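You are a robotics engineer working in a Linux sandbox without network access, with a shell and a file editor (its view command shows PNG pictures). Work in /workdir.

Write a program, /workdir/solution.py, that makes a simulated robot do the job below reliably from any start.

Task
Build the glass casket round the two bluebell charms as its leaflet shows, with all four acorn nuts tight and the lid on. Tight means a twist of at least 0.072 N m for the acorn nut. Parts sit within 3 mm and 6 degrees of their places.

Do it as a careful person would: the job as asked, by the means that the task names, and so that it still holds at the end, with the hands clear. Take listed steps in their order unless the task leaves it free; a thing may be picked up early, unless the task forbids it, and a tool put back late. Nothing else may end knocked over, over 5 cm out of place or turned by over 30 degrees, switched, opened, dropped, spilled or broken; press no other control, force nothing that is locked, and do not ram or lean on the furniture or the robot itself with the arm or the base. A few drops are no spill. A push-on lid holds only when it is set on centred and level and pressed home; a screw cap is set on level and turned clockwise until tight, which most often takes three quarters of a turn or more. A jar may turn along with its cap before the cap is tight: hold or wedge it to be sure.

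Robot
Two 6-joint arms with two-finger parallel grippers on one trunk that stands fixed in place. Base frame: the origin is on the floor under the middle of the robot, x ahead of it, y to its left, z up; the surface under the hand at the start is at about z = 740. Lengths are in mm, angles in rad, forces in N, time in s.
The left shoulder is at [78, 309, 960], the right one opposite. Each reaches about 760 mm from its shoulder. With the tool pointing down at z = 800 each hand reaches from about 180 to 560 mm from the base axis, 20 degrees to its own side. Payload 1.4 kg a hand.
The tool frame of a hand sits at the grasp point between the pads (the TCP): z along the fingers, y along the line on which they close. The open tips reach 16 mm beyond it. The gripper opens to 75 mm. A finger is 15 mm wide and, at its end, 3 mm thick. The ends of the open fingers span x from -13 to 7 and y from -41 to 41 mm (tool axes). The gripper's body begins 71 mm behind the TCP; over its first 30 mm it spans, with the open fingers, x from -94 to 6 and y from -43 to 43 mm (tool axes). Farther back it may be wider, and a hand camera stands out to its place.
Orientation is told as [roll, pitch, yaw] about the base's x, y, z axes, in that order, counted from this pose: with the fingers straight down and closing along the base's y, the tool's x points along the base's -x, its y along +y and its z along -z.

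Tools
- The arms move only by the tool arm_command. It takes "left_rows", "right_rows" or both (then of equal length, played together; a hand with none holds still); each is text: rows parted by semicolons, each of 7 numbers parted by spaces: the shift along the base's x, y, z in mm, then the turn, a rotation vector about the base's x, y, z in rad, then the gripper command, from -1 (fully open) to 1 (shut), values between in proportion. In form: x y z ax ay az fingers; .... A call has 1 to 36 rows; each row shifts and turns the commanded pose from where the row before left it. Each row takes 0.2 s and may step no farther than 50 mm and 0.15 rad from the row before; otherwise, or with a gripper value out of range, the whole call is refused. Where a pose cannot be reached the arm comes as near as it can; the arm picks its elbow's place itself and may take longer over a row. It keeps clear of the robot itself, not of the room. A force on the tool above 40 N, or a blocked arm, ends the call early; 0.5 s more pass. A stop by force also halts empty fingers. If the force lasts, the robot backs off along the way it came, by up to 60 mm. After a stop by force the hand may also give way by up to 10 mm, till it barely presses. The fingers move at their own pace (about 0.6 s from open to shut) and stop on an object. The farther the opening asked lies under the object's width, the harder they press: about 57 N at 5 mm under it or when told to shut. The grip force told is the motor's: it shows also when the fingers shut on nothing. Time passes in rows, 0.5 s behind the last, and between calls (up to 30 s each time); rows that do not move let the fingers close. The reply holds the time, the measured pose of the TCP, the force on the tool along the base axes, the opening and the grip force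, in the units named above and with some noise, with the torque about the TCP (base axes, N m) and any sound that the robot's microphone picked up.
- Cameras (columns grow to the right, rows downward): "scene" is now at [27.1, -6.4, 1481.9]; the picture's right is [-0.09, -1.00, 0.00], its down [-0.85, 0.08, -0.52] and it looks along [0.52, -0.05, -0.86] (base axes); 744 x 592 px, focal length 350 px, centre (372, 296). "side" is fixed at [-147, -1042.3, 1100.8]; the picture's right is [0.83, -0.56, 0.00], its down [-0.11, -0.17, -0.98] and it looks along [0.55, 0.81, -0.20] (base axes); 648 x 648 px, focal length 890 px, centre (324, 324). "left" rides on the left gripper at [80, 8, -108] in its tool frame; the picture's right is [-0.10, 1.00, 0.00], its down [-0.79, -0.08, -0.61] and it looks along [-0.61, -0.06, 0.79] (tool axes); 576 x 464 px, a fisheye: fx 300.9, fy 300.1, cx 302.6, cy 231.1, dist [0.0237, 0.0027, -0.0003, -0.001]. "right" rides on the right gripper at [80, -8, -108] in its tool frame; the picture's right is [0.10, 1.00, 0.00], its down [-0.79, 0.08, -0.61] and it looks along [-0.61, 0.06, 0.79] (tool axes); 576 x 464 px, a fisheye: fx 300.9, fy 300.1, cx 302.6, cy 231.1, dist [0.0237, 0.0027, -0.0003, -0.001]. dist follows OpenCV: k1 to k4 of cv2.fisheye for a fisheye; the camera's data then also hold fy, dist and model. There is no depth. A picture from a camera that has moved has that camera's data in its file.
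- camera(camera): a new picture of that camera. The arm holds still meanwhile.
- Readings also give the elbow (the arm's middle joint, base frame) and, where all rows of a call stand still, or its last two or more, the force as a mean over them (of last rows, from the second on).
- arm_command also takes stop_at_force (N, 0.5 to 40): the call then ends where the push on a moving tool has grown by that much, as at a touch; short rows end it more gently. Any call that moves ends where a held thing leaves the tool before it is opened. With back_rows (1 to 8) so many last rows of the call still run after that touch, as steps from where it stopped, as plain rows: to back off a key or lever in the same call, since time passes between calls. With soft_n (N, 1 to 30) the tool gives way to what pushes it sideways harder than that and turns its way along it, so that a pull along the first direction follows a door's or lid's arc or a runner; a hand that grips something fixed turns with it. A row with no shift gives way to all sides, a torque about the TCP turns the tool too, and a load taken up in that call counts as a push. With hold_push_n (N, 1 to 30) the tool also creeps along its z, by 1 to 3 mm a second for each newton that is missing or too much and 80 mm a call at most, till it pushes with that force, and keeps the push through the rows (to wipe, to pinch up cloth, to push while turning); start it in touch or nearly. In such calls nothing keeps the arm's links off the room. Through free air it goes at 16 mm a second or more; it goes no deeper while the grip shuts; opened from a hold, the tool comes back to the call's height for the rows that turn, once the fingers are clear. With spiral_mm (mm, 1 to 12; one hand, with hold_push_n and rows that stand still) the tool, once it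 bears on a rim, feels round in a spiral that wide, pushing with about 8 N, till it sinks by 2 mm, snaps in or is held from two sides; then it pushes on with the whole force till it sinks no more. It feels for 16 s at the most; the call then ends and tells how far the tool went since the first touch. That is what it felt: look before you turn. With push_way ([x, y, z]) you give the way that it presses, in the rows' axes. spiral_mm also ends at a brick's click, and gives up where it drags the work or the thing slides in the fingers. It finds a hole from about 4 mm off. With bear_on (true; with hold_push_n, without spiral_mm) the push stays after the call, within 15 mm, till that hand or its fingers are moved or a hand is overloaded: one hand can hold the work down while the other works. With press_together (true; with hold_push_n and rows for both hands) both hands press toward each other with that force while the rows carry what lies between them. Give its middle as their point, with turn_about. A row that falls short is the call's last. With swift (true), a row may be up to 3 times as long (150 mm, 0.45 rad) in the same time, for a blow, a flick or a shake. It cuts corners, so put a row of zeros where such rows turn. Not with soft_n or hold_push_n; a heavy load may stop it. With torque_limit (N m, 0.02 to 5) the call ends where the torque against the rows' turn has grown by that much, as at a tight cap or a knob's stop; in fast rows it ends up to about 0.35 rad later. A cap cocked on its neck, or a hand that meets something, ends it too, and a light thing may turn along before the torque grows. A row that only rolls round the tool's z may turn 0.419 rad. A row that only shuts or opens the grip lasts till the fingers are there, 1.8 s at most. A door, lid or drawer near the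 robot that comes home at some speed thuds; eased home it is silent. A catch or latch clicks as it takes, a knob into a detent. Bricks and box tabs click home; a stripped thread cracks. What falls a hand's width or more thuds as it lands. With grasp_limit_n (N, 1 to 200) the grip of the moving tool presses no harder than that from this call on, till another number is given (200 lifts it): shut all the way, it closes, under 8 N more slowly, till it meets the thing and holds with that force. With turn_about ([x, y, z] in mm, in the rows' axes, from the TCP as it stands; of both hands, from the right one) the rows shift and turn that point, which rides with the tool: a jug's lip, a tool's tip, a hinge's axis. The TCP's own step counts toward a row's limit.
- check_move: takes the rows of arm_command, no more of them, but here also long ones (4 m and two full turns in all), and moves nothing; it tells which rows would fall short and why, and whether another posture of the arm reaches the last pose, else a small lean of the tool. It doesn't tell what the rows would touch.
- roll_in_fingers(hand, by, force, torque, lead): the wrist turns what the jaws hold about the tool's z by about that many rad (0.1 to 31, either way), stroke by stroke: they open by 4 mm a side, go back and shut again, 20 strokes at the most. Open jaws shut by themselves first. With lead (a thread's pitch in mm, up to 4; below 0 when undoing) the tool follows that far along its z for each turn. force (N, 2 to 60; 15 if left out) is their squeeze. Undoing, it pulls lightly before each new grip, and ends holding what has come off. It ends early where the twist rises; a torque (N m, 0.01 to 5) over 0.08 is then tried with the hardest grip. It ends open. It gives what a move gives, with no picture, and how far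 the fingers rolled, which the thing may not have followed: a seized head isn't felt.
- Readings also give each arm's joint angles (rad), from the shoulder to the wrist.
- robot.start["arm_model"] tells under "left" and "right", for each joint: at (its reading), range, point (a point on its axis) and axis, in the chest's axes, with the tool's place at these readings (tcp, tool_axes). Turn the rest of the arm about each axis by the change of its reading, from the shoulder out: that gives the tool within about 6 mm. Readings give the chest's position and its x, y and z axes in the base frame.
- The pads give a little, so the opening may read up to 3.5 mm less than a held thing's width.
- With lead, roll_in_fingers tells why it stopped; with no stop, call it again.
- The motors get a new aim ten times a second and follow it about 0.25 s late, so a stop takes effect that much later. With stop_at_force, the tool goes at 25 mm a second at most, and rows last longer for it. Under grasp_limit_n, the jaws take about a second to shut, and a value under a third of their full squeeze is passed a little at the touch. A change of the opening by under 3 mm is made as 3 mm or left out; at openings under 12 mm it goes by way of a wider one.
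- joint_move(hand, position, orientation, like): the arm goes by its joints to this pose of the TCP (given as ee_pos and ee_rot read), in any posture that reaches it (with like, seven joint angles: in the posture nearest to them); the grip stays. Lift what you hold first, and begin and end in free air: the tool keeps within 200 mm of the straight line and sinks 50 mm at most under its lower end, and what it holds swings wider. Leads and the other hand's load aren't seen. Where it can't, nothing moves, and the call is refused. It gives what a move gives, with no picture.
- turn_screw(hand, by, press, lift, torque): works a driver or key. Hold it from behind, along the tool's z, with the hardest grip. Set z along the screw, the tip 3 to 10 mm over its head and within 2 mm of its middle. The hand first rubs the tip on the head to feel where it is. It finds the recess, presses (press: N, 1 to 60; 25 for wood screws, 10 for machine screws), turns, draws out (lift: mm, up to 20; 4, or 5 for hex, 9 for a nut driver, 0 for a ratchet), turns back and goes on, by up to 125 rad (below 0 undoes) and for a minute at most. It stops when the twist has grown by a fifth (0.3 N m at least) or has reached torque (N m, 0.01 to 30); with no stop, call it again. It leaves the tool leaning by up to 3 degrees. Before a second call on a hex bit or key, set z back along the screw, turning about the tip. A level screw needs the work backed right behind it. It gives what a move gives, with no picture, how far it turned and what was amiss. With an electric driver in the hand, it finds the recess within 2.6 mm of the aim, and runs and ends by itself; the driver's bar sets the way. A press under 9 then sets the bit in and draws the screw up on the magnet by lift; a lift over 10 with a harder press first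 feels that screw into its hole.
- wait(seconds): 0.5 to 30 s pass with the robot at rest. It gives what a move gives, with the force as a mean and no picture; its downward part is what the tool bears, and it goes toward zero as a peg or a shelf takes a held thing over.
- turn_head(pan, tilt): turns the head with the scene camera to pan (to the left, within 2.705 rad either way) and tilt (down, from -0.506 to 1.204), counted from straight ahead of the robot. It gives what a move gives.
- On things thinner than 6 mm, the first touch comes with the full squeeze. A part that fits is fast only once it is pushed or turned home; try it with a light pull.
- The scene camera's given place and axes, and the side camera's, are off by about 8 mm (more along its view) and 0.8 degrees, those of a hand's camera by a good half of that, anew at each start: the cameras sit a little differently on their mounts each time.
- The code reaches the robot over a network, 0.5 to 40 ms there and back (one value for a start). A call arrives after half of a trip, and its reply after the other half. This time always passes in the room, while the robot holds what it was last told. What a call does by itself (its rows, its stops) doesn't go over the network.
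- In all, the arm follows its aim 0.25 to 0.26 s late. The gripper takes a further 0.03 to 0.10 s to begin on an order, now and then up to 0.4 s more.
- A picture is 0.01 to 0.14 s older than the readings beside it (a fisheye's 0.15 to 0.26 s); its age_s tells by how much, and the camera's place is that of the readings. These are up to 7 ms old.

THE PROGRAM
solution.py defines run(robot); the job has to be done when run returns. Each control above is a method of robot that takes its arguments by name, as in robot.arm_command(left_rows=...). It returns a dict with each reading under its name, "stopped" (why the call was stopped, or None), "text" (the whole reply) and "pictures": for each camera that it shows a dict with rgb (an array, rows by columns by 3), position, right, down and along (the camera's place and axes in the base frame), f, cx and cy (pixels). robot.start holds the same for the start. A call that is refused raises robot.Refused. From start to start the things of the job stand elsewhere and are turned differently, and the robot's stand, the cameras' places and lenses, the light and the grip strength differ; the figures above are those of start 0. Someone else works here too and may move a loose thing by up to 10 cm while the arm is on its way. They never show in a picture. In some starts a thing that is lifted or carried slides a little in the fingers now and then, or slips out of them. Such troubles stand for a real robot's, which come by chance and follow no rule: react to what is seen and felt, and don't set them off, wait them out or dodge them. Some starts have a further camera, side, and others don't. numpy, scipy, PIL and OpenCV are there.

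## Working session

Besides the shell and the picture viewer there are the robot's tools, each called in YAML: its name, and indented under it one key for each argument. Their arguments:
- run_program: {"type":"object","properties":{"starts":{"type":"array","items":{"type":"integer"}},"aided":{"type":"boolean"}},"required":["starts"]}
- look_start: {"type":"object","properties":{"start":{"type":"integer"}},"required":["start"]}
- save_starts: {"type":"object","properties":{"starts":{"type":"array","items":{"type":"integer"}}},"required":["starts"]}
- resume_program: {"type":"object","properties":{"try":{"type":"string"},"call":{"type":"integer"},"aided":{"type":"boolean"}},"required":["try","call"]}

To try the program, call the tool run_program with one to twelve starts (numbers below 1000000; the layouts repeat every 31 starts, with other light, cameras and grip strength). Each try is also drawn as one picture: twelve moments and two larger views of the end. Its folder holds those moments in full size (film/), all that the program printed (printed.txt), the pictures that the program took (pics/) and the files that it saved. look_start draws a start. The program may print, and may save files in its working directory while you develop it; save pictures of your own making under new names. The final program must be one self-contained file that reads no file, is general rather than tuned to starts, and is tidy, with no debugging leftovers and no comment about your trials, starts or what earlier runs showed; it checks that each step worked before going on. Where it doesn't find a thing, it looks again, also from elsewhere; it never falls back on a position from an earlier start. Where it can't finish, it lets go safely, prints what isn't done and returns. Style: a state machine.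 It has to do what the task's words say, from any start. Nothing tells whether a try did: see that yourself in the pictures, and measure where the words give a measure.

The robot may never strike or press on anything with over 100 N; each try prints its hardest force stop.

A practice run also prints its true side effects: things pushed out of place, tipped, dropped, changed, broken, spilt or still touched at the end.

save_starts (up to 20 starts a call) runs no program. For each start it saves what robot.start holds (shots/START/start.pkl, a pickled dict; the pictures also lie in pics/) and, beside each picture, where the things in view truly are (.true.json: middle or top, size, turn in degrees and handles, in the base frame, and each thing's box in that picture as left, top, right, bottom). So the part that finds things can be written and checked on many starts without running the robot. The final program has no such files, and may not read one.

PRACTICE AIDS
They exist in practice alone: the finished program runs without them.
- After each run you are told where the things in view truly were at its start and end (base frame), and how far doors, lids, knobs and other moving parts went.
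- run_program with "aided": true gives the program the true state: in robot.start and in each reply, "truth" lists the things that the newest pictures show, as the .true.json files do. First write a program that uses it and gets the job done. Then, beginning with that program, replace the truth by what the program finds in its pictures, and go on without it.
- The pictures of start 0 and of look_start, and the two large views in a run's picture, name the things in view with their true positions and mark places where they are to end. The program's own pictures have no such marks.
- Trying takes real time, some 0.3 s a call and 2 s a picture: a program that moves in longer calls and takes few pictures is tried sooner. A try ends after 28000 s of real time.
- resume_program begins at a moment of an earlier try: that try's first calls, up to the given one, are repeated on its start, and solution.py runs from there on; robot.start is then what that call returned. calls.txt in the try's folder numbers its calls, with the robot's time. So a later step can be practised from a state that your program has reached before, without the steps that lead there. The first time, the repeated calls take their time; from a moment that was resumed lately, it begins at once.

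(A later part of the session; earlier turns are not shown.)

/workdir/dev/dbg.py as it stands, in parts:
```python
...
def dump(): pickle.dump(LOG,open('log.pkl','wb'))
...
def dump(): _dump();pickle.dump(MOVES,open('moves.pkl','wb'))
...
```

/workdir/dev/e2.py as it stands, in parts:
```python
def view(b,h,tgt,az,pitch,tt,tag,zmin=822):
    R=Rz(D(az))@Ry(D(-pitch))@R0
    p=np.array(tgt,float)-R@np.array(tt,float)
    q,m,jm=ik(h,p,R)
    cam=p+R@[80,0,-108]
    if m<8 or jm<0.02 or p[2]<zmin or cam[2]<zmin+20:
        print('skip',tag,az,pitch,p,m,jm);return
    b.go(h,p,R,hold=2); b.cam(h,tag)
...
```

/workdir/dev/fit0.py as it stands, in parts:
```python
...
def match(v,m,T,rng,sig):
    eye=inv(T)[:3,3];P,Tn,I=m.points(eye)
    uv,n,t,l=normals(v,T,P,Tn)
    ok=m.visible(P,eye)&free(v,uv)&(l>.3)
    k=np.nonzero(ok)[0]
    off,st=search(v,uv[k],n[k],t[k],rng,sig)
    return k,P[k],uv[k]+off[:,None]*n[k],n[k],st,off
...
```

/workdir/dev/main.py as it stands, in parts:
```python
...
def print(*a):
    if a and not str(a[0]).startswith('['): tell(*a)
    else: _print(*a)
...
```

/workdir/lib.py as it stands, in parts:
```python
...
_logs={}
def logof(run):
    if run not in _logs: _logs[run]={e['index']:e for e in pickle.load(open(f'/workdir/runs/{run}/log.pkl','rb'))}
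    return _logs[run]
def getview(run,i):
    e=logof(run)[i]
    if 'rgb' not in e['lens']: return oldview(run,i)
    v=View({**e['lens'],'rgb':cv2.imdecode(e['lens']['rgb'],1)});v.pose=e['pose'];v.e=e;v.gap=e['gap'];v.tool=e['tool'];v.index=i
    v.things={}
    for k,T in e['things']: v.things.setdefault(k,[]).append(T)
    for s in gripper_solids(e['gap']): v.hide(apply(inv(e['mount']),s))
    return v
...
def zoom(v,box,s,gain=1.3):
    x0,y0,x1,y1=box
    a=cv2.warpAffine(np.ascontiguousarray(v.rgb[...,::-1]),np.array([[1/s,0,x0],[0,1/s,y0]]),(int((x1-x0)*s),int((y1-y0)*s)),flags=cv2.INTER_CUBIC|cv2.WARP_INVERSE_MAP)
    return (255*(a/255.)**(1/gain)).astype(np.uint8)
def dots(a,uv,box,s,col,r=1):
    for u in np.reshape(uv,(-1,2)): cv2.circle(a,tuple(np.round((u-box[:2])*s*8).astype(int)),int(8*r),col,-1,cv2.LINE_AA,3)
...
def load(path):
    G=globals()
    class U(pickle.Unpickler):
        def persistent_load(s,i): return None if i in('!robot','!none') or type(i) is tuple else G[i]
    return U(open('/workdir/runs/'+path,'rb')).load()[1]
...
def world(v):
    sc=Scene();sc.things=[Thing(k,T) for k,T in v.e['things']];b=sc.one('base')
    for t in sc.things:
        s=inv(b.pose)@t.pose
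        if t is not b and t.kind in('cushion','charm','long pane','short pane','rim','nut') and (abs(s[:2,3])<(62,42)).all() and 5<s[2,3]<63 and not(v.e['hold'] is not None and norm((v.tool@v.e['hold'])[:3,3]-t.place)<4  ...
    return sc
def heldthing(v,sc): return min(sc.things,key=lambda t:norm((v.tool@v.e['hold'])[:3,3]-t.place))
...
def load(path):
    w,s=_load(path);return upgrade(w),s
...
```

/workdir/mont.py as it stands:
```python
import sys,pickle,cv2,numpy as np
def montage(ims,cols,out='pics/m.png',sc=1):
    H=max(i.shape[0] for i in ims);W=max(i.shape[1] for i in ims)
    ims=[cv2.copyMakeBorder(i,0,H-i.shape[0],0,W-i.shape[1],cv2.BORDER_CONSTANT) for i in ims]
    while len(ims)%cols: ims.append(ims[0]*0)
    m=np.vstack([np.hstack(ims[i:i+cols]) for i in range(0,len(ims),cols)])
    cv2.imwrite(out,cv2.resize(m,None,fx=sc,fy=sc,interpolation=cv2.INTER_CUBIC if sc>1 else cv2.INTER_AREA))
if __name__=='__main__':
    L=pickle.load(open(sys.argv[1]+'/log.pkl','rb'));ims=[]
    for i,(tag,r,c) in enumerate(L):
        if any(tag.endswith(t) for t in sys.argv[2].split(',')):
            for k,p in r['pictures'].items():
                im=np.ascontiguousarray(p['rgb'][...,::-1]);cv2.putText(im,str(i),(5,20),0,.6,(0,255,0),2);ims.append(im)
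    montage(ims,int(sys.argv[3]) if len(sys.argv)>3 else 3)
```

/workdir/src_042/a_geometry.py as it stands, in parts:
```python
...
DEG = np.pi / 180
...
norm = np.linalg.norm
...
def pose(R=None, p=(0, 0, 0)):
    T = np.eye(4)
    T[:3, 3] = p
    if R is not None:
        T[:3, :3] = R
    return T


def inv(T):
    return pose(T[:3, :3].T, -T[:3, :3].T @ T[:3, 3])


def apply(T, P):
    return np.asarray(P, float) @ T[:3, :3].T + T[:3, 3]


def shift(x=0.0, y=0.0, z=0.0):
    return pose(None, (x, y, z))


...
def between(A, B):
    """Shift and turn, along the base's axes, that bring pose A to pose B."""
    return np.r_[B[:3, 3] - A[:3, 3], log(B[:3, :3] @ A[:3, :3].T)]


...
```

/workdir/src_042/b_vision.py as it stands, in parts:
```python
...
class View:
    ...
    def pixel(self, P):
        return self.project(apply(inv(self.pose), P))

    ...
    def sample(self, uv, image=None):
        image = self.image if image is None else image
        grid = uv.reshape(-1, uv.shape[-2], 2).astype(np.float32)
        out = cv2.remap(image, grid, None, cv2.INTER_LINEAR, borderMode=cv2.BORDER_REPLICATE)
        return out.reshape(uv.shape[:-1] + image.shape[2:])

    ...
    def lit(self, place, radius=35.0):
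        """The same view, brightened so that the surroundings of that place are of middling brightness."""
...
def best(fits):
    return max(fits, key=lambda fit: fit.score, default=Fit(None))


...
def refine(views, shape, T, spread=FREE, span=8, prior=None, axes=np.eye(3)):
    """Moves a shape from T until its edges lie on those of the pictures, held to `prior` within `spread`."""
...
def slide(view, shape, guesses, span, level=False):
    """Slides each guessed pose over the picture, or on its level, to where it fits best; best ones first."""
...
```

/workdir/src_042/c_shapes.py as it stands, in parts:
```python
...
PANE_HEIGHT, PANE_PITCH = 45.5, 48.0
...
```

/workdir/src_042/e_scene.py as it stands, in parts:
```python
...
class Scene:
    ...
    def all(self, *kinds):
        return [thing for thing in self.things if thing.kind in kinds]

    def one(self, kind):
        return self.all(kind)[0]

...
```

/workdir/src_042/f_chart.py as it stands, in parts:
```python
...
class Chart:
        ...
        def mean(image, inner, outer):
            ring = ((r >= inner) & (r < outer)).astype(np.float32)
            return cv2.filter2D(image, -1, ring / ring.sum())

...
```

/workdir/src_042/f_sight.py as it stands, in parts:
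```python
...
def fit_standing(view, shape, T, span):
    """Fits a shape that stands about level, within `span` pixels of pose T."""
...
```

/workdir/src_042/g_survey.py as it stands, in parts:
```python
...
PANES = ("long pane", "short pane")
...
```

```bash
cd /workdir && export OMP_NUM_THREADS=1 && sed -n 160,309p src/b_vision.py; cat > t.py <<'E'
from lib import *
import re,lib
S=[]
for run in sorted(os.path.basename(d) for d in glob.glob('runs/042_*')):
    L=logof(run);lines=open(f'runs/{run}/detail.txt').read().split('\n');cur=None;n=0
    for i,l in enumerate(lines):
        m=re.match(r'\[(\d+)\]\s+(.*)',l)
        if not m: continue
        c,t=int(m[1]),m[2]
        if t.startswith('take'): cur=c if 'pane' in t else None;n=0
        elif cur is not None and t.startswith('miss') and c in L:
            S.append((run,cur,n,L[c]));n+=1
    lib._logs.clear()
pickle.dump(S,open('panes.pkl','wb'));print(len(S))
E
python3 t.py; cat > t.py <<'E'
from lib import *
import lib
S=pickle.load(open('panes.pkl','rb'))
def mk(s):
    lib._logs[s[0]]={s[3]['index']:s[3]};return getview(s[0],s[3]['index'])
ims=[]
for s in [s for s in S if s[2]==0][::3][:18]:
    v=mk(s);sc=world(v);h=heldthing(v,sc);half=h.solids[0,1,0]
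    e=np.sign(apply(inv(h.pose),v.pose[:3,3])[0]);c=v.pixel(apply(h.pose,(e*half,0,45.5)))
    box=np.r_[c-(35,60),c+(35,70)];a=zoom(v,box,4.2)
    dots(a,v.pixel(apply(h.pose,[(e*half,y,z) for y in(-1.5,1.5) for z in(0,45.5)])),box,4.2,(0,0,255),2)
    cv2.putText(a,'%s %d'%(s[0][9:],s[1]),(5,20),0,.6,(0,0,255),2);ims.append(a)
montage(ims,6)
E
python3 t.py
```

```text
            aside = np.cross(along, unit(toward)) * np.sqrt(max(1 - sine * sine, 0))
            for s in (1, -1):
                points.append(np.linspace(a, b, count) + radius * (s * aside + unit(toward) * sine))
                tangents.append(np.tile(along, (count, 1)))
        points, tangents = np.vstack(points), np.vstack(tangents)
        if not self.boxes:
            return points, tangents
        low, high = np.array(self.boxes).transpose(1, 0, 2)
        d = (eye - points)[:, None] + 1e-7
        a, b = (low + 0.12 - points[:, None]) / d, (high - 0.12 - points[:, None]) / d
        enter, leave = np.minimum(a, b).max(2), np.maximum(a, b).min(2)
        seen = ~((leave > np.maximum(enter, 0)) & (enter < 1)).any(1)
        return points[seen], tangents[seen]


def turned(profile):
    a = np.arange(40) * np.pi / 20
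    return np.vstack([np.c_[r * np.cos(a), r * np.sin(a), z + 0 * a] for z, r in profile])


class Convex(Shape):
    """A convex body, given by points on its skin: its outline counts as an edge, too."""

    def __init__(self, skin):
        super().__init__()
        self.skin = skin

    def edges(self, eye):
        ahead = unit(self.skin.mean(0) - eye)
        across = unit(np.cross(ahead, np.eye(3)[abs(ahead).argmin()]))
        rays = self.skin - eye
        seen = np.c_[rays @ across, rays @ np.cross(ahead, across)] / (rays @ ahead)[:, None] * 1000
        hull = cv2.convexHull(seen.astype(np.float32), returnPoints=False).ravel()
        hull = np.r_[hull, hull[0]]
        run = np.r_[0, np.cumsum(norm(np.diff(seen[hull], axis=0), axis=1))]
        at = (np.arange(48) + np.array([[0], [-0.4], [0.4]])) * run[-1] / 48 % run[-1]
        outline, before, after = np.stack([np.interp(at, run, c) for c in self.skin[hull].T], -1)
        tangents = after - before - np.outer((after - before) @ ahead, ahead)
        points, inner = super().edges(eye)
        return np.vstack([outline, points]), np.vstack([tangents / norm(tangents, axis=1)[:, None], inner])


def edge_pixels(view, shape, T):
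    """Usable edge points of a shape at pose T, with their pixels, tangents and normals."""
    points, tangents = shape.edges(apply(inv(T), view.pose[:3, 3]))
    seen = inv(view.pose) @ T
    uv = view.project(apply(seen, points))
    along = view.project(apply(seen, points + 0.2 * tangents)) - uv
    length = norm(along, axis=1)
    keep = view.shows(uv) & (length * norm(seen[:3, 3]) > 12)
    along = along[keep] / length[keep, None]
    return points[keep], uv[keep], along, np.c_[-along[:, 1], along[:, 0]]


def nearest_edges(view, uv, along, normal, span, sigma):
    """Offset along the normal, and weight, of the likeliest colour step near each pixel."""
    offsets = np.arange(-span - 1.5, span + 1.51, 0.5)
    grid = uv[:, None] + offsets[None, :, None] * normal[:, None]
    profile = sum(view.sample(grid + s * along[:, None]) for s in (-1, 0, 1)) / 3
    step = norm(profile[:, 2:] - profile[:, :-2], axis=2)
    mid, offsets = step[:, 1:-1], offsets[2:-2]
    peak = (mid >= step[:, :-2]) & (mid > step[:, 2:])
    merit = peak * mid / (mid + 15) * np.exp(-0.5 * (offsets / sigma) ** 2)
    i, j = np.arange(len(uv)), merit.argmax(1)
    a, b, c = step[i, j], step[i, j + 1], step[i, j + 2]
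    found = (merit[i, j] > 0) & (b > 4)
    return found * (offsets[j] + 0.25 * (a - c) / np.minimum(a - 2 * b + c, -1e-6)), found * b / (b + 15)


class Fit:
    """A shape's pose, how well it fits, on how many points, and how sure it is."""

    def __init__(self, T, score=0.0, count=0, information=None):
        self.pose, self.score, self.count, self.information = T, score, count, information


def best(fits):
    return max(fits, key=lambda fit: fit.score, default=Fit(None))


FREE = (20, 20, 20, 0.15, 0.15, 0.15)


def refine(views, shape, T, spread=FREE, span=8, prior=None, axes=np.eye(3)):
    """Moves a shape from T until its edges lie on those of the pictures, held to `prior` within `spread`."""
    prior, axes = T if prior is None else prior, np.kron(np.eye(2), axes)
    stiffness = axes @ np.diag(1 / np.square(spread)) @ axes.T
    steps = np.diag([0.01] * 3 + [1e-4] * 3)
    for reach, sigma in ((8, 6), (6, 4), (4, 3), (3, 2), (2, 1.5), (2, 1), (2, 1)):
        if reach > span:
            continue
        matches = []
        for view in views:
            points, uv, along, normal = edge_pixels(view, shape, T)
            if len(points) >= 12:
                offset, strength = nearest_edges(view, uv, along, normal, reach, sigma)
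                matches.append((view, points, uv + offset[:, None] * normal, normal, strength, offset))
        if not matches:
            return Fit(T)
        strength, offset = (np.concatenate([match[i] for match in matches]) for i in (4, 5))
        for _ in range(2):
            trials = [T] + [moved(T, step) for step in steps]
            miss = np.hstack([((view.pixel(np.array([apply(A, points) for A in trials])) - target) * normal).sum(2)
                              for view, points, target, normal, _, _ in matches])
            J = (miss[1:] - miss[0]).T / steps.diagonal()
            weight = strength / (1 + (miss[0] / (0.4 * sigma)) ** 2) / (0.5 * sigma) ** 2
            information = J.T @ (J * weight[:, None])
            pull = J.T @ (weight * miss[0]) + stiffness @ between(prior, T)
            T = moved(T, -np.linalg.solve(information + stiffness, pull))
    return Fit(T, (strength * np.exp(-0.5 * (offset / 0.6) ** 2)).mean(), len(offset), information)


def edge_maps(view):
    """Edge strength of the picture for eight directions of the normal."""
    if view.maps is None:
        gx, gy = (cv2.Sobel(view.image, cv2.CV_32F, *d, scale=1 / 8) for d in ((1, 0), (0, 1)))
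        xx, xy, yy = (gx * gx).sum(2), (gx * gy).sum(2), (gy * gy).sum(2)
        across = [np.sqrt(abs(xx * np.cos(a) ** 2 + xy * np.sin(2 * a) + yy * np.sin(a) ** 2))
                  for a in np.arange(8) * np.pi / 8]
        clean = [np.maximum(across[i] - across[i - 4], 0) * (view.hidden == 0) for i in range(8)]
        view.maps = [cv2.GaussianBlur((c / (c + 8)).astype(np.float32), (0, 0), 1.2) for c in clean]
    return view.maps


def slide(view, shape, guesses, span, level=False):
    """Slides each guessed pose over the picture, or on its level, to where it fits best; best ones first."""
    maps, found = [np.pad(m, span) for m in edge_maps(view)], []
    for T in guesses:
        points, uv, _, normal = edge_pixels(view, shape, T)
        if len(uv) < 12:
            continue
        bins = np.round(np.arctan2(normal[:, 1], normal[:, 0]) * 8 / np.pi).astype(int) % 8
        total = sum(maps[b][y:y + 2 * span + 1, x:x + 2 * span + 1]
                    for (x, y), b in zip(np.round(uv).astype(int), bins))
        move = np.array(np.unravel_index(total.argmax(), total.shape))[::-1] - span
        middle = uv.mean(0)
        if level:
            height = apply(T, points)[:, 2].mean()
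            change = shift(*(view.on_level(middle + move, height) - view.on_level(middle, height)))
        else:
            change = view.pose @ pose(rot(np.cross(view.ray(middle), view.ray(middle + move)))) @ inv(view.pose)
        found.append((total.max() / (len(uv) + 20), change @ T))
    return [T for _, T in sorted(found, key=lambda f: -f[0])]


def search(view, shape, T, span, turns=(-0.08, -0.04, 0, 0.04, 0.08), scales=(0.95, 1, 1.05), **options):
    """Fits a shape that lies within `span` pixels of pose T."""
    sight = T[:3, 3] - view.pose[:3, 3]
    guesses = [moved(T, np.r_[sight * (scale - 1), 0, 0, turn]) for turn in turns for scale in scales]
    return best(refine([view], shape, guess, **options) for guess in slide(view, shape, guesses, span)[:3])
229
```

View /workdir/pics/m.png

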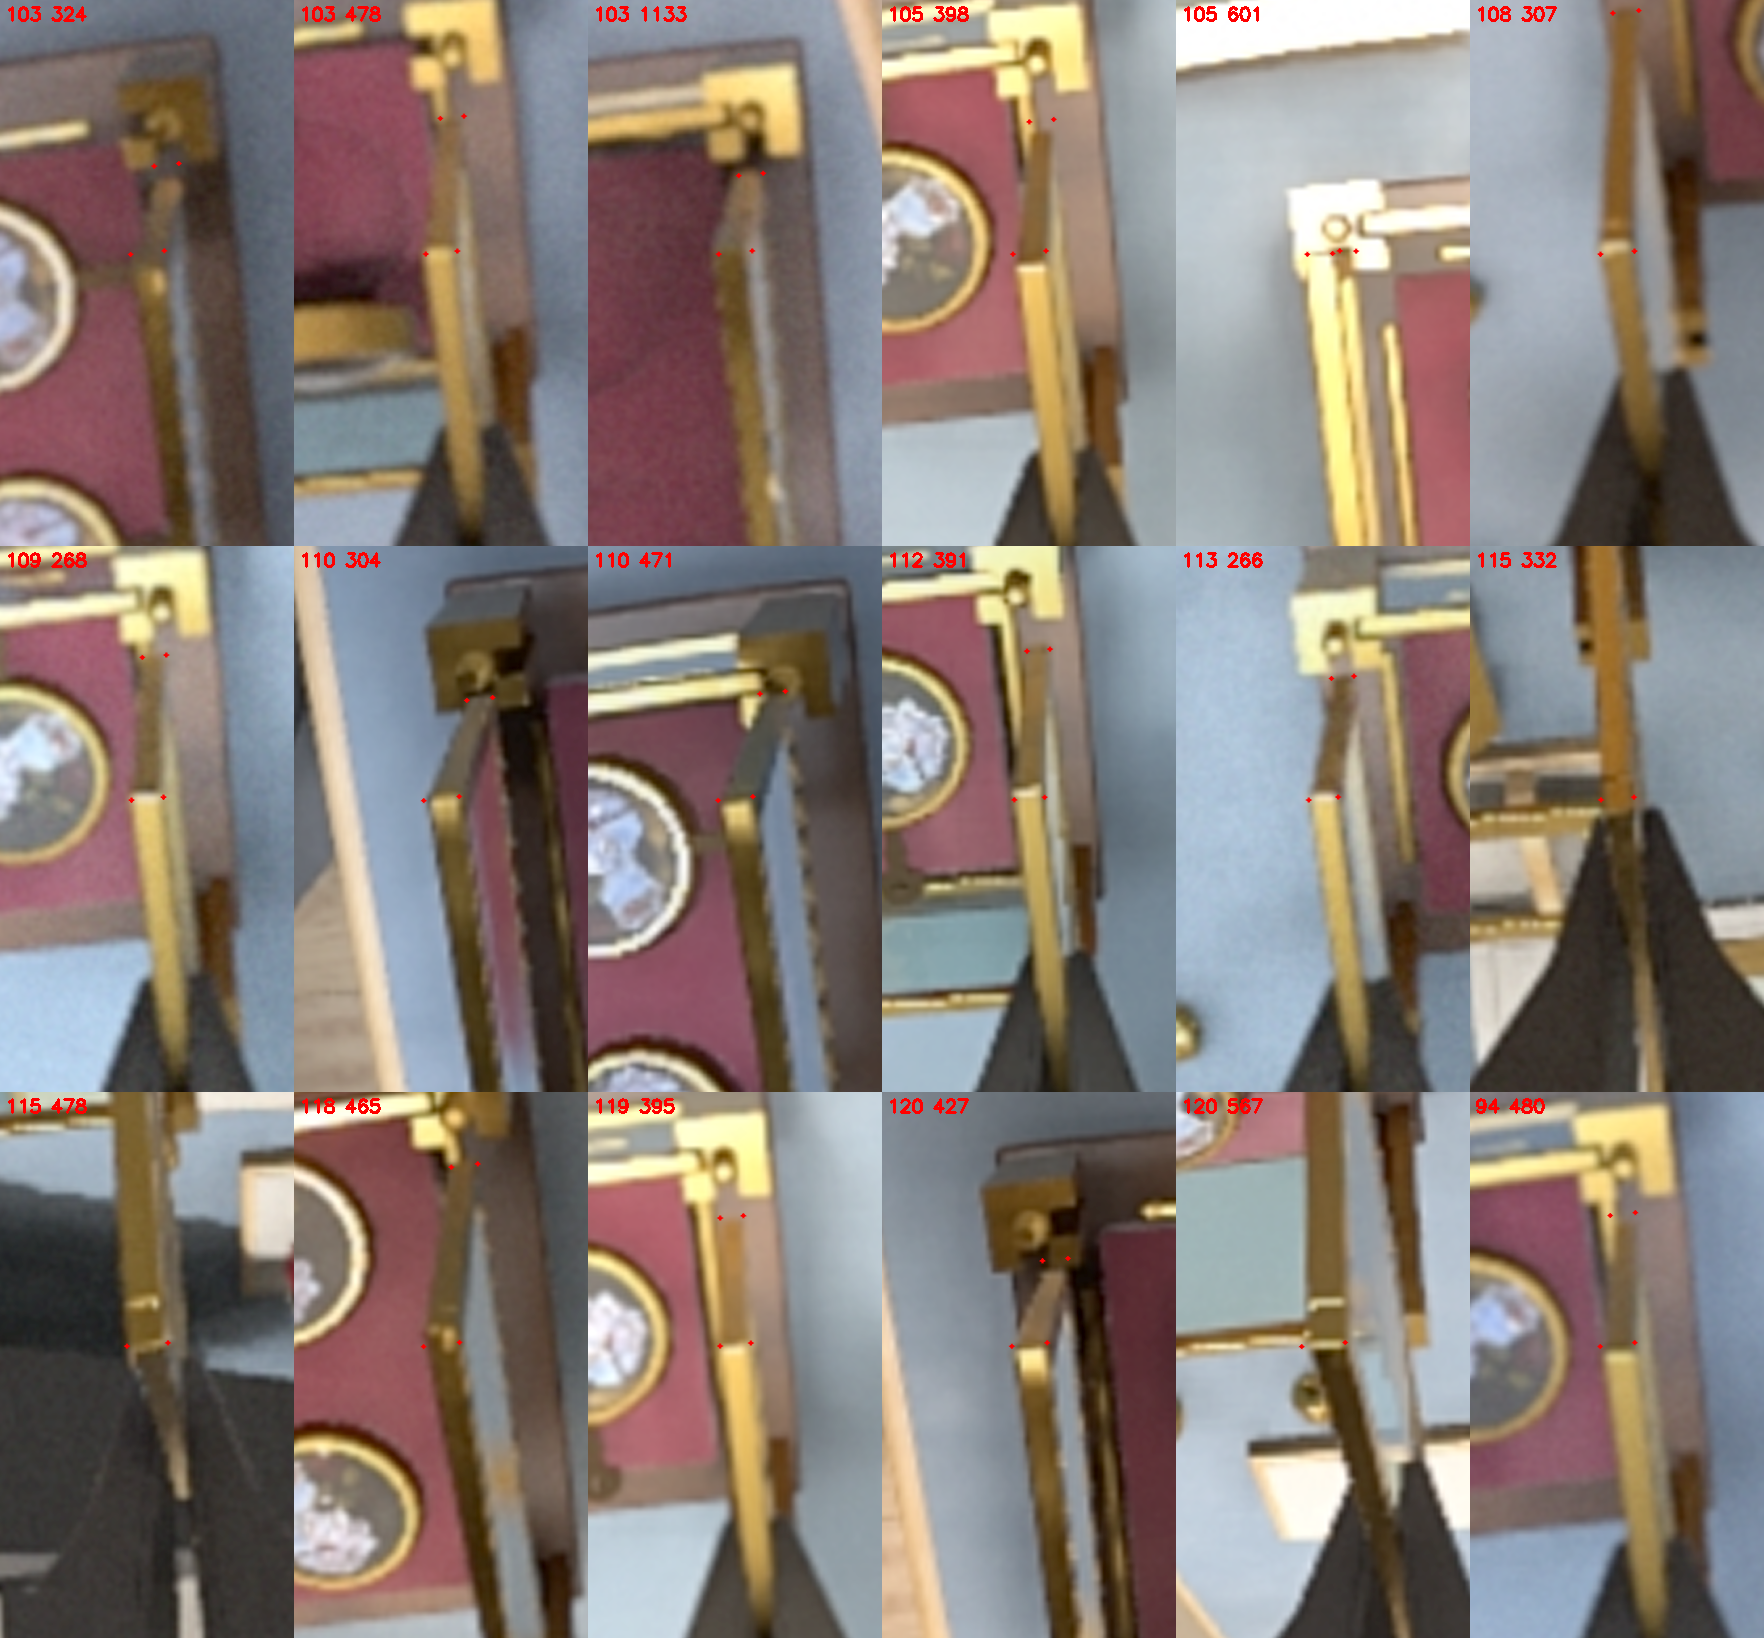

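```bash
cd /workdir && export OMP_NUM_THREADS=1 && cat > t.py <<'E'
from lib import *
import lib
S=pickle.load(open('panes.pkl','rb'))
def mk(s):
    lib._logs[s[0]]={s[3]['index']:s[3]};return getview(s[0],s[3]['index'])
def pane_offset(view,pane,T):
    end=np.sign(apply(inv(T),view.pose[:3,3])[0]);corner=np.array([end*pane.solids[0,1,0],0,PANE_HEIGHT])
    offsets=np.arange(-4,4.1,.2);sides=[]
    for way in ((-end,0,0),(0,0,-1)):
        pixel=norm(np.diff(view.pixel(apply(T,[corner,corner+way])),axis=0))
        strip=np.array([corner+np.multiply(way,k/max(pixel,.3))+(0,y,0) for k in (1,2,3,4,5,6) for y in(-.6,0,.6)])
        sides.append(view.sample(view.pixel(apply(T,strip+np.outer(offsets,(1,0,0))[:,None]))).mean(1))
    step=norm(sides[0]-sides[1],axis=1);i=(step*np.exp(-.5*(offsets/4)**2)).argmax()
    return offsets[i],step[i],end
R={}
for s in S:
    v=mk(s);sc=world(v);h=heldthing(v,sc);b=sc.one('base');e=s[3]
    tb=[x for x in e['truth'] if x['name']=='casket base'];tp=[x for x in e['truth'] if x['name']==h.kind and x['centre'][2]>800]
    if not(tb and tp): continue
    d=((np.array(tp[0]['centre'])-tb[0]['centre'])-(h.middle-(b.place+(0,0,33.5))))@h.pose[:3,:3]
    o,st,end=pane_offset(v,h,h.pose)
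    R.setdefault((s[0][9:],s[1],h.kind[0]),[]).append((d[0]*end,d[2],o*end,st,np.arcsin(h.pose[:3,2]@v.tool[:3,0])/DEG))
A=[]
for k,r in R.items():
    r=np.array(r);print(k,'true %.1f z %.1f'%tuple(r[:,:2].mean(0)),'tilt %d'%r[0,4],r[:,2],r[:,3].round());A.append(r.mean(0))
A=np.array(A);A=A[abs(A[:,1])<3];print(A[:,0].std(),(A[:,0]-A[:,2]).std(),(A[:,0]-A[:,2]).mean())
E
python3 t.py
```

```text
('103', 324, 'l') true -6.7 z 0.4 tilt 0 [-1.4 -1.6 -1.6] [ 67. 111. 113.]
('103', 406, 'l') true 0.7 z 0.1 tilt 0 [1.2 1.6] [59. 63.]
('103', 434, 's') true 0.8 z 0.9 tilt 0 [1.4 1.4 1.6] [147. 134. 139.]
('103', 478, 's') true 0.4 z 0.4 tilt 0 [0.6 0.6 0.6 0.6] [101.  88.  99.  92.]
('103', 528, 'l') true -4.6 z -1.1 tilt 14 [-1.6  2.2 -1.2 -0.   0.4 -0.  -1.6 -1.4 -1.6 -1.8 -1. ] [ 73.  57. 135.  63.  51.  55.  51.  87.  57.  51.  55.]
('103', 745, 'l') true -6.5 z 2.0 tilt 0 [-1.   0.4  0.4  0.4  0.6  0.6  1.2  1.   1.   0.2 -0.   0.2  0.8  0.4  0.4  0.4 -1.4] [150.  78. 100. 100.  86. 130. 190. 164. 179.  79.  72.  74.  27.  53.  54.  63.  91.]
('103', 1133, 'l') true 0.5 z 0.3 tilt 0 [-0.2 -0.2] [35. 35.]
('105', 308, 'l') true -0.1 z 0.7 tilt 0 [-0.4 -0.4 -0.4] [161. 168. 166.]
('105', 354, 'l') true -0.7 z 4.2 tilt -9 [-1.8 -1.8] [113. 118.]
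('105', 398, 's') true -1.4 z 0.4 tilt 0 [-1. -1. -1. -1. -1. -1.] [183. 148. 137. 137. 159. 146.]
('105', 466, 's') true 0.6 z 0.8 tilt 0 [0.6 0.6 0.6 0.6] [203. 199. 188. 188.]
('105', 539, 'l') true 0.3 z 0.7 tilt 0 [0.6 0.6 0.6 0.6 0.6] [194. 172. 190. 179. 186.]
('105', 601, 'l') true 0.7 z 3.8 tilt 10 [-0.2 -0.2 -0.2 -0.2 -0.2 -0.2] [117. 110.  93. 106.  98.  89.]
('108', 238, 'l') true 0.8 z 1.1 tilt 0 [0.8 0.8] [99. 95.]
('108', 268, 's') true 0.9 z 0.3 tilt 0 [1.4 1.4] [147. 126.]
('108', 307, 's') true 0.5 z 0.8 tilt -9 [1.6 1.4 1.6] [ 73.  90. 100.]
('108', 351, 'l') true -0.6 z 0.3 tilt -35 [-0.6 -0.6 -0.6] [117. 112. 113.]
('109', 226, 'l') true 0.5 z 1.3 tilt 0 [0.6 0.6 0.6] [135. 124. 134.]
('109', 268, 's') true 0.4 z 1.0 tilt 0 [0.6 0.6 0.6 0.6] [183. 161. 160. 162.]
('109', 326, 's') true 0.4 z 1.2 tilt -9 [0.4 0.4 0.4 0.4 0.4 0.4] [119. 111. 111. 105. 115. 113.]
('109', 398, 'l') true 0.9 z 1.1 tilt -5 [ 0.8  0.8 -1.8] [153. 165. 171.]
('110', 304, 'l') true 0.1 z 0.7 tilt 0 [0.4 0.4 0.4] [104.  90.  93.]
('110', 355, 's') true 0.4 z -0.0 tilt 0 [0.2 0.2 0.2 0.2 0.2 0.2] [154. 143. 149. 133. 136. 158.]
('110', 422, 's') true 0.4 z 1.1 tilt -5 [0.6 0.6 0.6] [108. 107. 103.]
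('110', 471, 'l') true -0.2 z 0.8 tilt 0 [-0.2 -0.2 -0.2 -0.2 -0.2] [165. 127. 135. 135. 137.]
('112', 283, 'l') true -0.2 z 0.4 tilt 0 [-2.6 -2.6 -2.6 -2.6] [70. 68. 69. 71.]
('112', 336, 'l') true 0.8 z 0.9 tilt 0 [0.8 0.8 0.8 0.8 0.8] [156. 161. 160. 148. 155.]
('112', 391, 's') true 0.6 z 0.1 tilt 0 [1.2 1.2] [139. 135.]
('112', 428, 's') true 1.2 z 1.0 tilt 0 [1.4 1.4 1.4] [167. 151. 178.]
('113', 227, 'l') true -0.3 z 2.6 tilt 0 [-0.8 -0.8] [177. 180.]
('113', 266, 's') true 0.9 z 0.7 tilt 0 [0.6 0.6] [177. 183.]
('113', 302, 's') true 1.1 z 0.8 tilt 0 [1. 1. 1.] [139. 140. 140.]
('113', 357, 'l') true 0.0 z 1.4 tilt 0 [0.4 0.4 0.4] [88. 78. 56.]
('115', 332, 's') true -1.0 z 1.3 tilt -29 [-2.2 -2.2 -2.2] [70. 89. 87.]
('115', 378, 'l') true -0.4 z 1.3 tilt -39 [-4. -4.] [70. 78.]
('115', 421, 's') true -2.4 z 0.9 tilt -39 [-1.2 -1.6 -1.2 -1.4] [26. 27. 32. 32.]
('115', 478, 'l') true -1.3 z 0.6 tilt -45 [-2.2 -2.  -2.  -1.8 -2.  -2. ] [49. 57. 61. 51. 60. 62.]
('118', 356, 'l') true 0.6 z 1.1 tilt 0 [-2.2 -2.2 -2.2 -2.2] [102.  96. 102.  95.]
('118', 406, 's') true 0.4 z 0.8 tilt 0 [1.2 1.2] [169. 154.]
('118', 465, 'l') true 0.6 z -1.7 tilt -10 [-0.8 -0.8 -0.8] [61. 58. 61.]
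('118', 501, 's') true -0.2 z 0.8 tilt -15 [-2.  -1.6] [53. 54.]
('119', 357, 'l') true -1.1 z 1.4 tilt 0 [-1. -1.] [103.  78.]
('119', 395, 's') true 0.1 z 0.7 tilt 0 [-0. -0.] [156. 137.]
('119', 428, 's') true 0.5 z 4.4 tilt -9 [-1.4 -1.2 -1.2] [109. 109.  93.]
('119', 495, 'l') true -0.1 z 1.1 tilt -5 [0. 0. 0. 0.] [139. 153. 142. 133.]
('120', 427, 'l') true -0.8 z -0.3 tilt 0 [-0.2 -0.2 -0.2] [171. 210. 182.]
('120', 468, 's') true 0.7 z 0.6 tilt 0 [0.4 0.4 0.4 0.4] [198. 162. 165. 173.]
('120', 518, 's') true -0.3 z 1.5 tilt -20 [-1.6  0.4] [75. 63.]
('120', 567, 'l') true -1.1 z 0.4 tilt -35 [-1. -1. -1.] [97. 85. 91.]
('94', 387, 'l') true -0.4 z 0.8 tilt 0 [-0.2 -0.4] [150. 136.]
('94', 419, 'l') true -1.5 z 3.5 tilt 15 [-1.4 -1.4 -1.4 -0.4 -1.4 -1.4] [31. 30. 31. 38. 32. 30.]
('94', 480, 's') true -0.3 z 0.9 tilt 0 [-0.6 -0.6] [140. 118.]
('94', 521, 's') true 0.0 z 1.1 tilt 0 [0. 0.] [157. 137.]
('94', 571, 'l') true -0.8 z 1.2 tilt 0 [-0.4 -0.4 -0.4 -0.4] [135.  95.  82.  82.]
('94', 624, 'l') true 0.9 z -1.6 tilt 9 [0.8 0.6] [101.  74.]
1.6082183355554076 1.5931441406894045 -0.13493417409601915
```

```bash
cd /workdir && export OMP_NUM_THREADS=1 && cat > t.py <<'E'
from lib import *
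import lib
S=pickle.load(open('panes.pkl','rb'))
def mk(s):
    lib._logs[s[0]]={s[3]['index']:s[3]};return getview(s[0],s[3]['index'])
offsets=np.arange(-4,4.1,.2)
def steps(view,pane,T,ks,bottom=False):
    end=np.sign(apply(inv(T),view.pose[:3,3])[0]);corner=np.array([end*pane.solids[0,1,0],0,0 if bottom else PANE_HEIGHT])
    sides=[]
    for way in ((0,0,1),(0,0,-1)) if bottom else ((-end,0,0),(0,0,-1)):
        pixel=norm(np.diff(view.pixel(apply(T,[corner,corner+way])),axis=0))
        strip=np.array([corner+np.multiply(way,k/max(pixel,.1))+(0,y,0) for k in ks for y in(-.6,0,.6)])
        sides.append(view.sample(view.pixel(apply(T,strip+np.outer(offsets,(end,0,0))[:,None]))).mean(1))
    return norm(sides[0]-sides[1],axis=1)
D=[]
for s in S:
    if s[2]>0 or (s[0][9:]=='103' and s[1] in(528,745)): continue
    v=mk(s);sc=world(v);h=heldthing(v,sc);b=sc.one('base');e=s[3]
    tb=[x for x in e['truth'] if x['name']=='casket base'];tp=[x for x in e['truth'] if x['name']==h.kind and x['centre'][2]>800]
    if not(tb and tp): continue
    d=((np.array(tp[0]['centre'])-tb[0]['centre'])-(h.middle-(b.place+(0,0,33.5))))@h.pose[:3,:3]
    end=np.sign(apply(inv(h.pose),v.pose[:3,3])[0])
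    T=shift(z=d[2]-.8)@h.pose if abs(d[2]-.8)>1.5 else h.pose
    D.append((s[0][9:],s[1],d[0]*end,np.arcsin(h.pose[:3,2]@v.tool[:3,0])/DEG,steps(v,h,T,(.7,1.2)),steps(v,h,T,(1,2,3,4,5,6)),steps(v,h,T,range(2,16,2)),steps(v,h,T,(.7,1.5,2.5),True)))
tr=np.array([d[2] for d in D]);tilt=np.array([d[3] for d in D]);pr=np.exp(-.5*(offsets/2.5)**2)
n=lambda a:a/(a+40)
for name,f in dict(short=lambda d:d[4],mid=lambda d:d[5],long=lambda d:d[6],sl=lambda d:d[4]*d[6],sm=lambda d:d[4]*d[5],bot=lambda d:d[7],sb=lambda d:n(d[4])+.5*n(d[7])).items():
    o=np.array([offsets[(f(d)*pr).argmax()] for d in D]);e=o-tr
    print(name,'sd %.2f (none %.2f)'%(e.std(),tr.std()),'upright %.2f'%e[abs(tilt)<21].std(),'mean %.2f'%e.mean(),[(d[0],d[1],round(d[3]),round(x,1)) for d,x in zip(D,e.tolist()) if abs(x)>1.2])
E
python3 t.py
```

```text
short sd 0.72 (none 1.02) upright 0.63 mean -0.10 [('110', 422, -5, -1.4), ('115', 332, -30, -1.8), ('115', 421, -40, 1.9)]
mid sd 0.87 (none 1.02) upright 0.81 mean -0.02 [('105', 398, 0, 1.3), ('108', 307, -10, 1.3), ('115', 421, -40, 2.7), ('118', 356, 0, -2.8), ('118', 465, -10, -1.9), ('118', 501, -15, 1.5), ('120', 427, 0, 1.3)]
long sd 1.17 (none 1.02) upright 1.12 mean -0.02 [('103', 324, 0, 1.4), ('105', 398, 0, 1.3), ('109', 398, -5, -2.9), ('112', 283, 0, -2.2), ('112', 336, 0, -2.1), ('115', 421, -40, 3.1), ('115', 478, -45, 1.4), ('118', 356, 0, -2.8), ('118', 465, -10, -2.1), ('118', 501, -15, 1.5), ('120', 427, 0, 3.1), ('120', 518, -20, -1.4)]
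sl sd 0.91 (none 1.02) upright 0.85 mean -0.20 [('109', 398, -5, -2.7), ('115', 332, -30, -1.8), ('115', 378, -40, -1.4), ('115', 421, -40, 1.9), ('118', 356, 0, -2.6), ('118', 465, -10, -1.9), ('118', 501, -15, 1.3)]
sm sd 0.94 (none 1.02) upright 0.77 mean -0.21 [('103', 434, 0, 1.2), ('115', 332, -30, -1.8), ('115', 378, -40, -3.6), ('115', 421, -40, 1.7), ('118', 356, 0, -2.6), ('118', 465, -10, -1.9), ('118', 501, -15, 1.3)]
bot sd 0.78 (none 1.02) upright 0.77 mean -0.24 [('105', 601, 10, 2.3), ('108', 351, -35, -1.5), ('110', 422, -5, -1.8), ('112', 428, 0, -1.4), ('118', 465, -10, 1.3), ('94', 419, 15, 1.6), ('94', 624, 10, -1.4)]
sb sd 0.68 (none 1.02) upright 0.62 mean -0.08 [('110', 422, -5, -1.4), ('115', 421, -40, 1.9), ('94', 419, 15, 1.2)]
```

```bash
cd /workdir && export OMP_NUM_THREADS=1 && grep -h " end " runs/042_*/detail.txt | awk '{print $3}' | sort -n | tr '\n' ' '; cat > t.py <<'E'
from lib import *
import re,lib
class A: held=None
def job(run):
    L=logof(run);out=[];ks=sorted(L)
    for l in open(f'runs/{run}/detail.txt'):
        m=re.match(r'\[(\d+)\]\s+inspect (rim|lid|long pane|short pane) (.*)',l)
        if not m: continue
        c=int(m[1]);i=ks.index(c);vs=[getview(run,k) for k in ks[i-1:i+1]];sc=world(vs[1]);b=sc.one('base')
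        for v in vs: v.arm=A
        if m[2] in('rim','lid'): t=sc.one(m[2])
        else:
            ps=[p for p in sc.all(m[2]) if p in b.parts];t=min(ps,key=lambda p:norm((p.place-vs[0].tool[:3,3])[:2]))
        if t.kind=='lid':
            b.parts[t]=inv(b.pose)@t.pose;sc.one('rim').seated=True
        res=[]
        for mode in(0,1):
            ws=[copy.copy(v) for v in vs]
            for v in ws:
                if mode==0: v.pose=b.pose@inv(world(v).one('base').pose)@v.pose if 0 else v.pose
                else:
                    f=fit_standing(v,b.shape,b.pose,8)[0];v.pose=b.pose@inv(f.pose)@v.pose
            if t.kind in PANES: spread, starts = (1, 1, 3, 0.02, 0.02, 0.005), [shift(z=z) @ t.pose for z in range(0, 46, 3)]
            else:
                ws=[v.lit(t.place) for v in ws];spread, starts = (3, 3, 2, 0.05, 0.05, 0.08), [t.pose] + slide(ws[0], t.shape, [t.pose], 16, True)
            fits=[refine(ws,t.shape,T,spread,6) for T in starts];fit=best(fits) if best(fits).score>fits[0].score+.03 else fits[0]
            e=between(t.pose,fit.pose);res.append('%.2f xy %.1f z %.1f tilt %.1f'%(fit.score,norm(e[:2]),e[2],norm(e[3:5])/DEG))
        out.append('%-10s %s %4d %s | %s | was %s'%(t.kind,run[9:],c,*res,m[3].strip()))
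    lib._logs.clear();return out
from multiprocessing import Pool
R=sorted(sum(Pool(2).map(job,sorted(os.path.basename(d) for d in glob.glob('runs/042_*')),1),[]))
for r in R:
    z=[abs(float(x)) for x in re.findall(r' z (\S+)',r)]
    if not 'pane' in r or max(z)>1.4: print(r)
E
python3 t.py
```

```text
-4.74 -4.4 -4.26 -3.51 -3.48 -3.16 -3.04 -2.89 -2.13 -2.07 -2.07 -2.0 -1.8 -1.51 -1.42 -1.29 -1.24 -1.22 -1.22 -1.19 -1.15 -1.1 -1.06 -1.06 -1.06 -1.05 -1.02 -0.98 -0.87 -0.86 -0.85 -0.84 -0.82 -0.79 -0.78 -0.72 -0.67 -0.61 -0.59 -0.58 -0.54 -0.52 -0.47 -0.46 -0.45 -0.44 -0.43 -0.41 -0.4 -0.39 -0.39 -0.38 -0.36 -0.35 -0.34 -0.34 -0.33 -0.27 -0.27 -0.16 -0.08 -0.07 -0.05 -0.02 -0.01 0.0 end end end end end end end end end end end 0.04 0.06 0.4 0.52 1.47 1.49 1.76 2.34 8.01 23.98 24.15 27.1 lid        103 2681 0.51 xy 0.9 z 0.4 tilt 1.4 | 0.51 xy 1.0 z 0.4 tilt 1.4 | was 0.51 254 (0.60 0.76 0.41 | 1.35 -0.35 -0.02)
lid        108 1818 0.42 xy 0.5 z 0.2 tilt 1.2 | 0.48 xy 0.8 z -0.4 tilt 0.4 | was 0.48 244 (-0.53 -0.61 -0.44 | 0.15 -0.35 0.19)
lid        109 1896 0.40 xy 1.5 z -2.3 tilt 1.4 | 0.40 xy 0.4 z -0.2 tilt 0.5 | was 0.4 239 (0.07 -0.36 -0.20 | -0.33 -0.38 0.25)
lid        118 1878 0.44 xy 0.5 z -1.1 tilt 1.0 | 0.52 xy 0.7 z -0.2 tilt 0.6 | was 0.52 235 (0.18 -0.63 -0.14 | 0.12 -0.62 -0.31)
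lid        119 2031 0.51 xy 0.4 z -0.1 tilt 0.6 | 0.54 xy 0.3 z -1.1 tilt 1.0 | was 0.54 245 (0.23 -0.20 -1.05 | 0.98 0.15 -0.19)
lid        94 1991 0.41 xy 0.1 z -1.0 tilt 0.5 | 0.43 xy 0.4 z -0.3 tilt 0.1 | was 0.43 249 (0.10 0.16 -0.50 | -0.23 0.14 0.07)
long pane  105  354 0.44 xy 0.8 z -3.8 tilt 0.2 | 0.43 xy 0.8 z -2.7 tilt 0.2 | was 0.43 104 (-0.03 -0.82 -2.67 | -0.16 -0.09 0.05)
long pane  105  601 0.45 xy 0.8 z -3.2 tilt 0.0 | 0.45 xy 0.5 z -3.0 tilt 0.6 | was 0.45 107 (-0.06 -0.48 -3.05 | 0.27 -0.61 0.09)
long pane  105  675 0.44 xy 0.8 z -2.8 tilt 0.7 | 0.44 xy 1.0 z 1.3 tilt 0.6 | was 0.44 136 (-0.95 -0.02 1.34 | -0.57 0.19 0.15)
long pane  112  336 0.41 xy 0.7 z 1.6 tilt 0.5 | 0.43 xy 0.4 z 1.0 tilt 0.7 | was 0.42 125 (-0.04 0.03 0.83 | 0.86 0.08 0.02)
long pane  112  391 0.34 xy 1.5 z -1.6 tilt 1.5 | 0.34 xy 1.5 z -1.3 tilt 1.6 | was 0.34 133 (1.46 -0.34 -1.23 | -1.24 -0.95 -0.25)
long pane  118  501 0.38 xy 0.6 z 2.3 tilt 0.2 | 0.38 xy 1.0 z 1.0 tilt 0.3 | was 0.38 128 (0.90 -0.48 1.00 | 0.19 0.20 0.32)
long pane  120  468 0.47 xy 1.0 z 2.8 tilt 0.4 | 0.45 xy 0.7 z 0.3 tilt 0.9 | was 0.45 127 (0.55 0.35 0.32 | 0.55 0.74 -0.16)
long pane  94  419 0.38 xy 1.2 z -1.4 tilt 0.2 | 0.33 xy 0.8 z -2.3 tilt 0.1 | was 0.38 101 (-0.06 -0.93 -2.49 | -0.01 -0.08 0.02)
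long pane  94  480 0.37 xy 0.3 z 1.8 tilt 1.3 | 0.41 xy 0.6 z -0.4 tilt 0.8 | was 0.41 138 (-0.62 0.06 -0.42 | 0.70 -0.44 -0.02)
long pane  94  624 0.38 xy 0.8 z 2.2 tilt 0.4 | 0.39 xy 0.8 z 2.2 tilt 1.2 | was 0.39 125 (0.67 -0.44 2.35 | -1.16 -0.30 0.13)
rim        103 1307 0.55 xy 0.7 z 0.1 tilt 0.1 | 0.58 xy 1.0 z 0.4 tilt 1.1 | was 0.63 374 (-0.83 0.19 -1.05 | 0.53 0.14 -0.27)
rim        105  745 0.60 xy 1.3 z -0.7 tilt 0.2 | 0.58 xy 1.4 z -1.1 tilt 0.7 | was 0.58 411 (0.97 -1.04 -1.07 | -0.61 -0.40 0.21)
rim        108  507 0.50 xy 0.8 z 1.4 tilt 0.5 | 0.52 xy 0.8 z 0.5 tilt 1.0 | was 0.51 380 (-0.15 -0.79 0.57 | -0.96 0.39 -0.21)
rim        109  578 0.59 xy 0.3 z -0.0 tilt 0.2 | 0.46 xy 1.2 z -1.1 tilt 1.3 | was 0.47 404 (-1.17 -0.44 -1.17 | 0.94 0.91 0.22)
rim        110  576 0.57 xy 0.7 z 0.3 tilt 0.6 | 0.49 xy 0.2 z -1.1 tilt 1.1 | was 0.49 368 (-0.15 0.28 -1.29 | 0.90 0.69 0.22)
rim        112  601 0.54 xy 0.5 z 0.1 tilt 0.1 | 0.53 xy 0.1 z -0.6 tilt 0.4 | was 0.37 359 (2.87 0.60 5.07 | 1.13 -0.56 -0.02)
rim        113  576 0.59 xy 1.6 z -0.5 tilt 0.3 | 0.53 xy 0.5 z -1.0 tilt 0.6 | was 0.39 379 (-0.05 -0.48 -1.80 | 0.59 -0.38 0.42)
rim        115  614 0.62 xy 1.3 z 0.3 tilt 0.6 | 0.48 xy 0.6 z 0.6 tilt 2.5 | was 0.48 369 (-0.53 -0.33 0.61 | 2.98 0.54 0.62)
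rim        115  688 0.62 xy 0.6 z -0.5 tilt 0.2 | 0.58 xy 0.9 z -1.0 tilt 0.9 | was 0.58 367 (0.21 -0.86 -0.98 | -0.88 0.27 0.20)
rim        118  620 0.63 xy 0.3 z -0.1 tilt 0.3 | 0.54 xy 0.5 z -0.7 tilt 1.4 | was 0.55 354 (0.30 0.46 -0.68 | 0.74 1.04 0.36)
rim        119  700 0.47 xy 0.9 z 0.5 tilt 0.3 | 0.60 xy 0.7 z 0.8 tilt 0.6 | was 0.58 385 (0.10 -0.53 0.74 | 0.24 -0.50 0.22)
rim        120  683 0.63 xy 1.5 z -0.4 tilt 0.5 | 0.58 xy 0.8 z 1.6 tilt 1.3 | was 0.59 369 (-0.26 0.83 1.51 | -1.11 -0.27 -0.11)
rim        94  757 0.59 xy 0.7 z 0.8 tilt 0.3 | 0.55 xy 0.8 z 0.1 tilt 0.9 | was 0.56 382 (0.55 -0.79 -0.38 | -0.27 -1.00 -0.07)
short pane 115  478 0.34 xy 0.1 z 1.7 tilt 0.9 | 0.34 xy 0.1 z 1.5 tilt 0.9 | was 0.34 155 (-0.03 -0.17 1.49 | 0.29 0.91 -0.08)
short pane 118  445 0.35 xy 1.0 z -1.6 tilt 0.3 | 0.35 xy 0.7 z -1.1 tilt 0.1 | was 0.34 142 (0.70 0.06 -1.04 | -0.06 0.06 0.06)
short pane 120  550 0.44 xy 0.9 z -1.5 tilt 0.7 | 0.42 xy 1.1 z -0.3 tilt 0.3 | was 0.42 147 (0.49 1.01 -0.31 | -0.26 0.01 -0.05)
short pane 94  521 0.40 xy 1.1 z 1.9 tilt 1.3 | 0.40 xy 0.9 z 0.2 tilt 1.2 | was 0.4 157 (-0.59 -0.62 0.22 | 0.12 1.11 -0.06)
```

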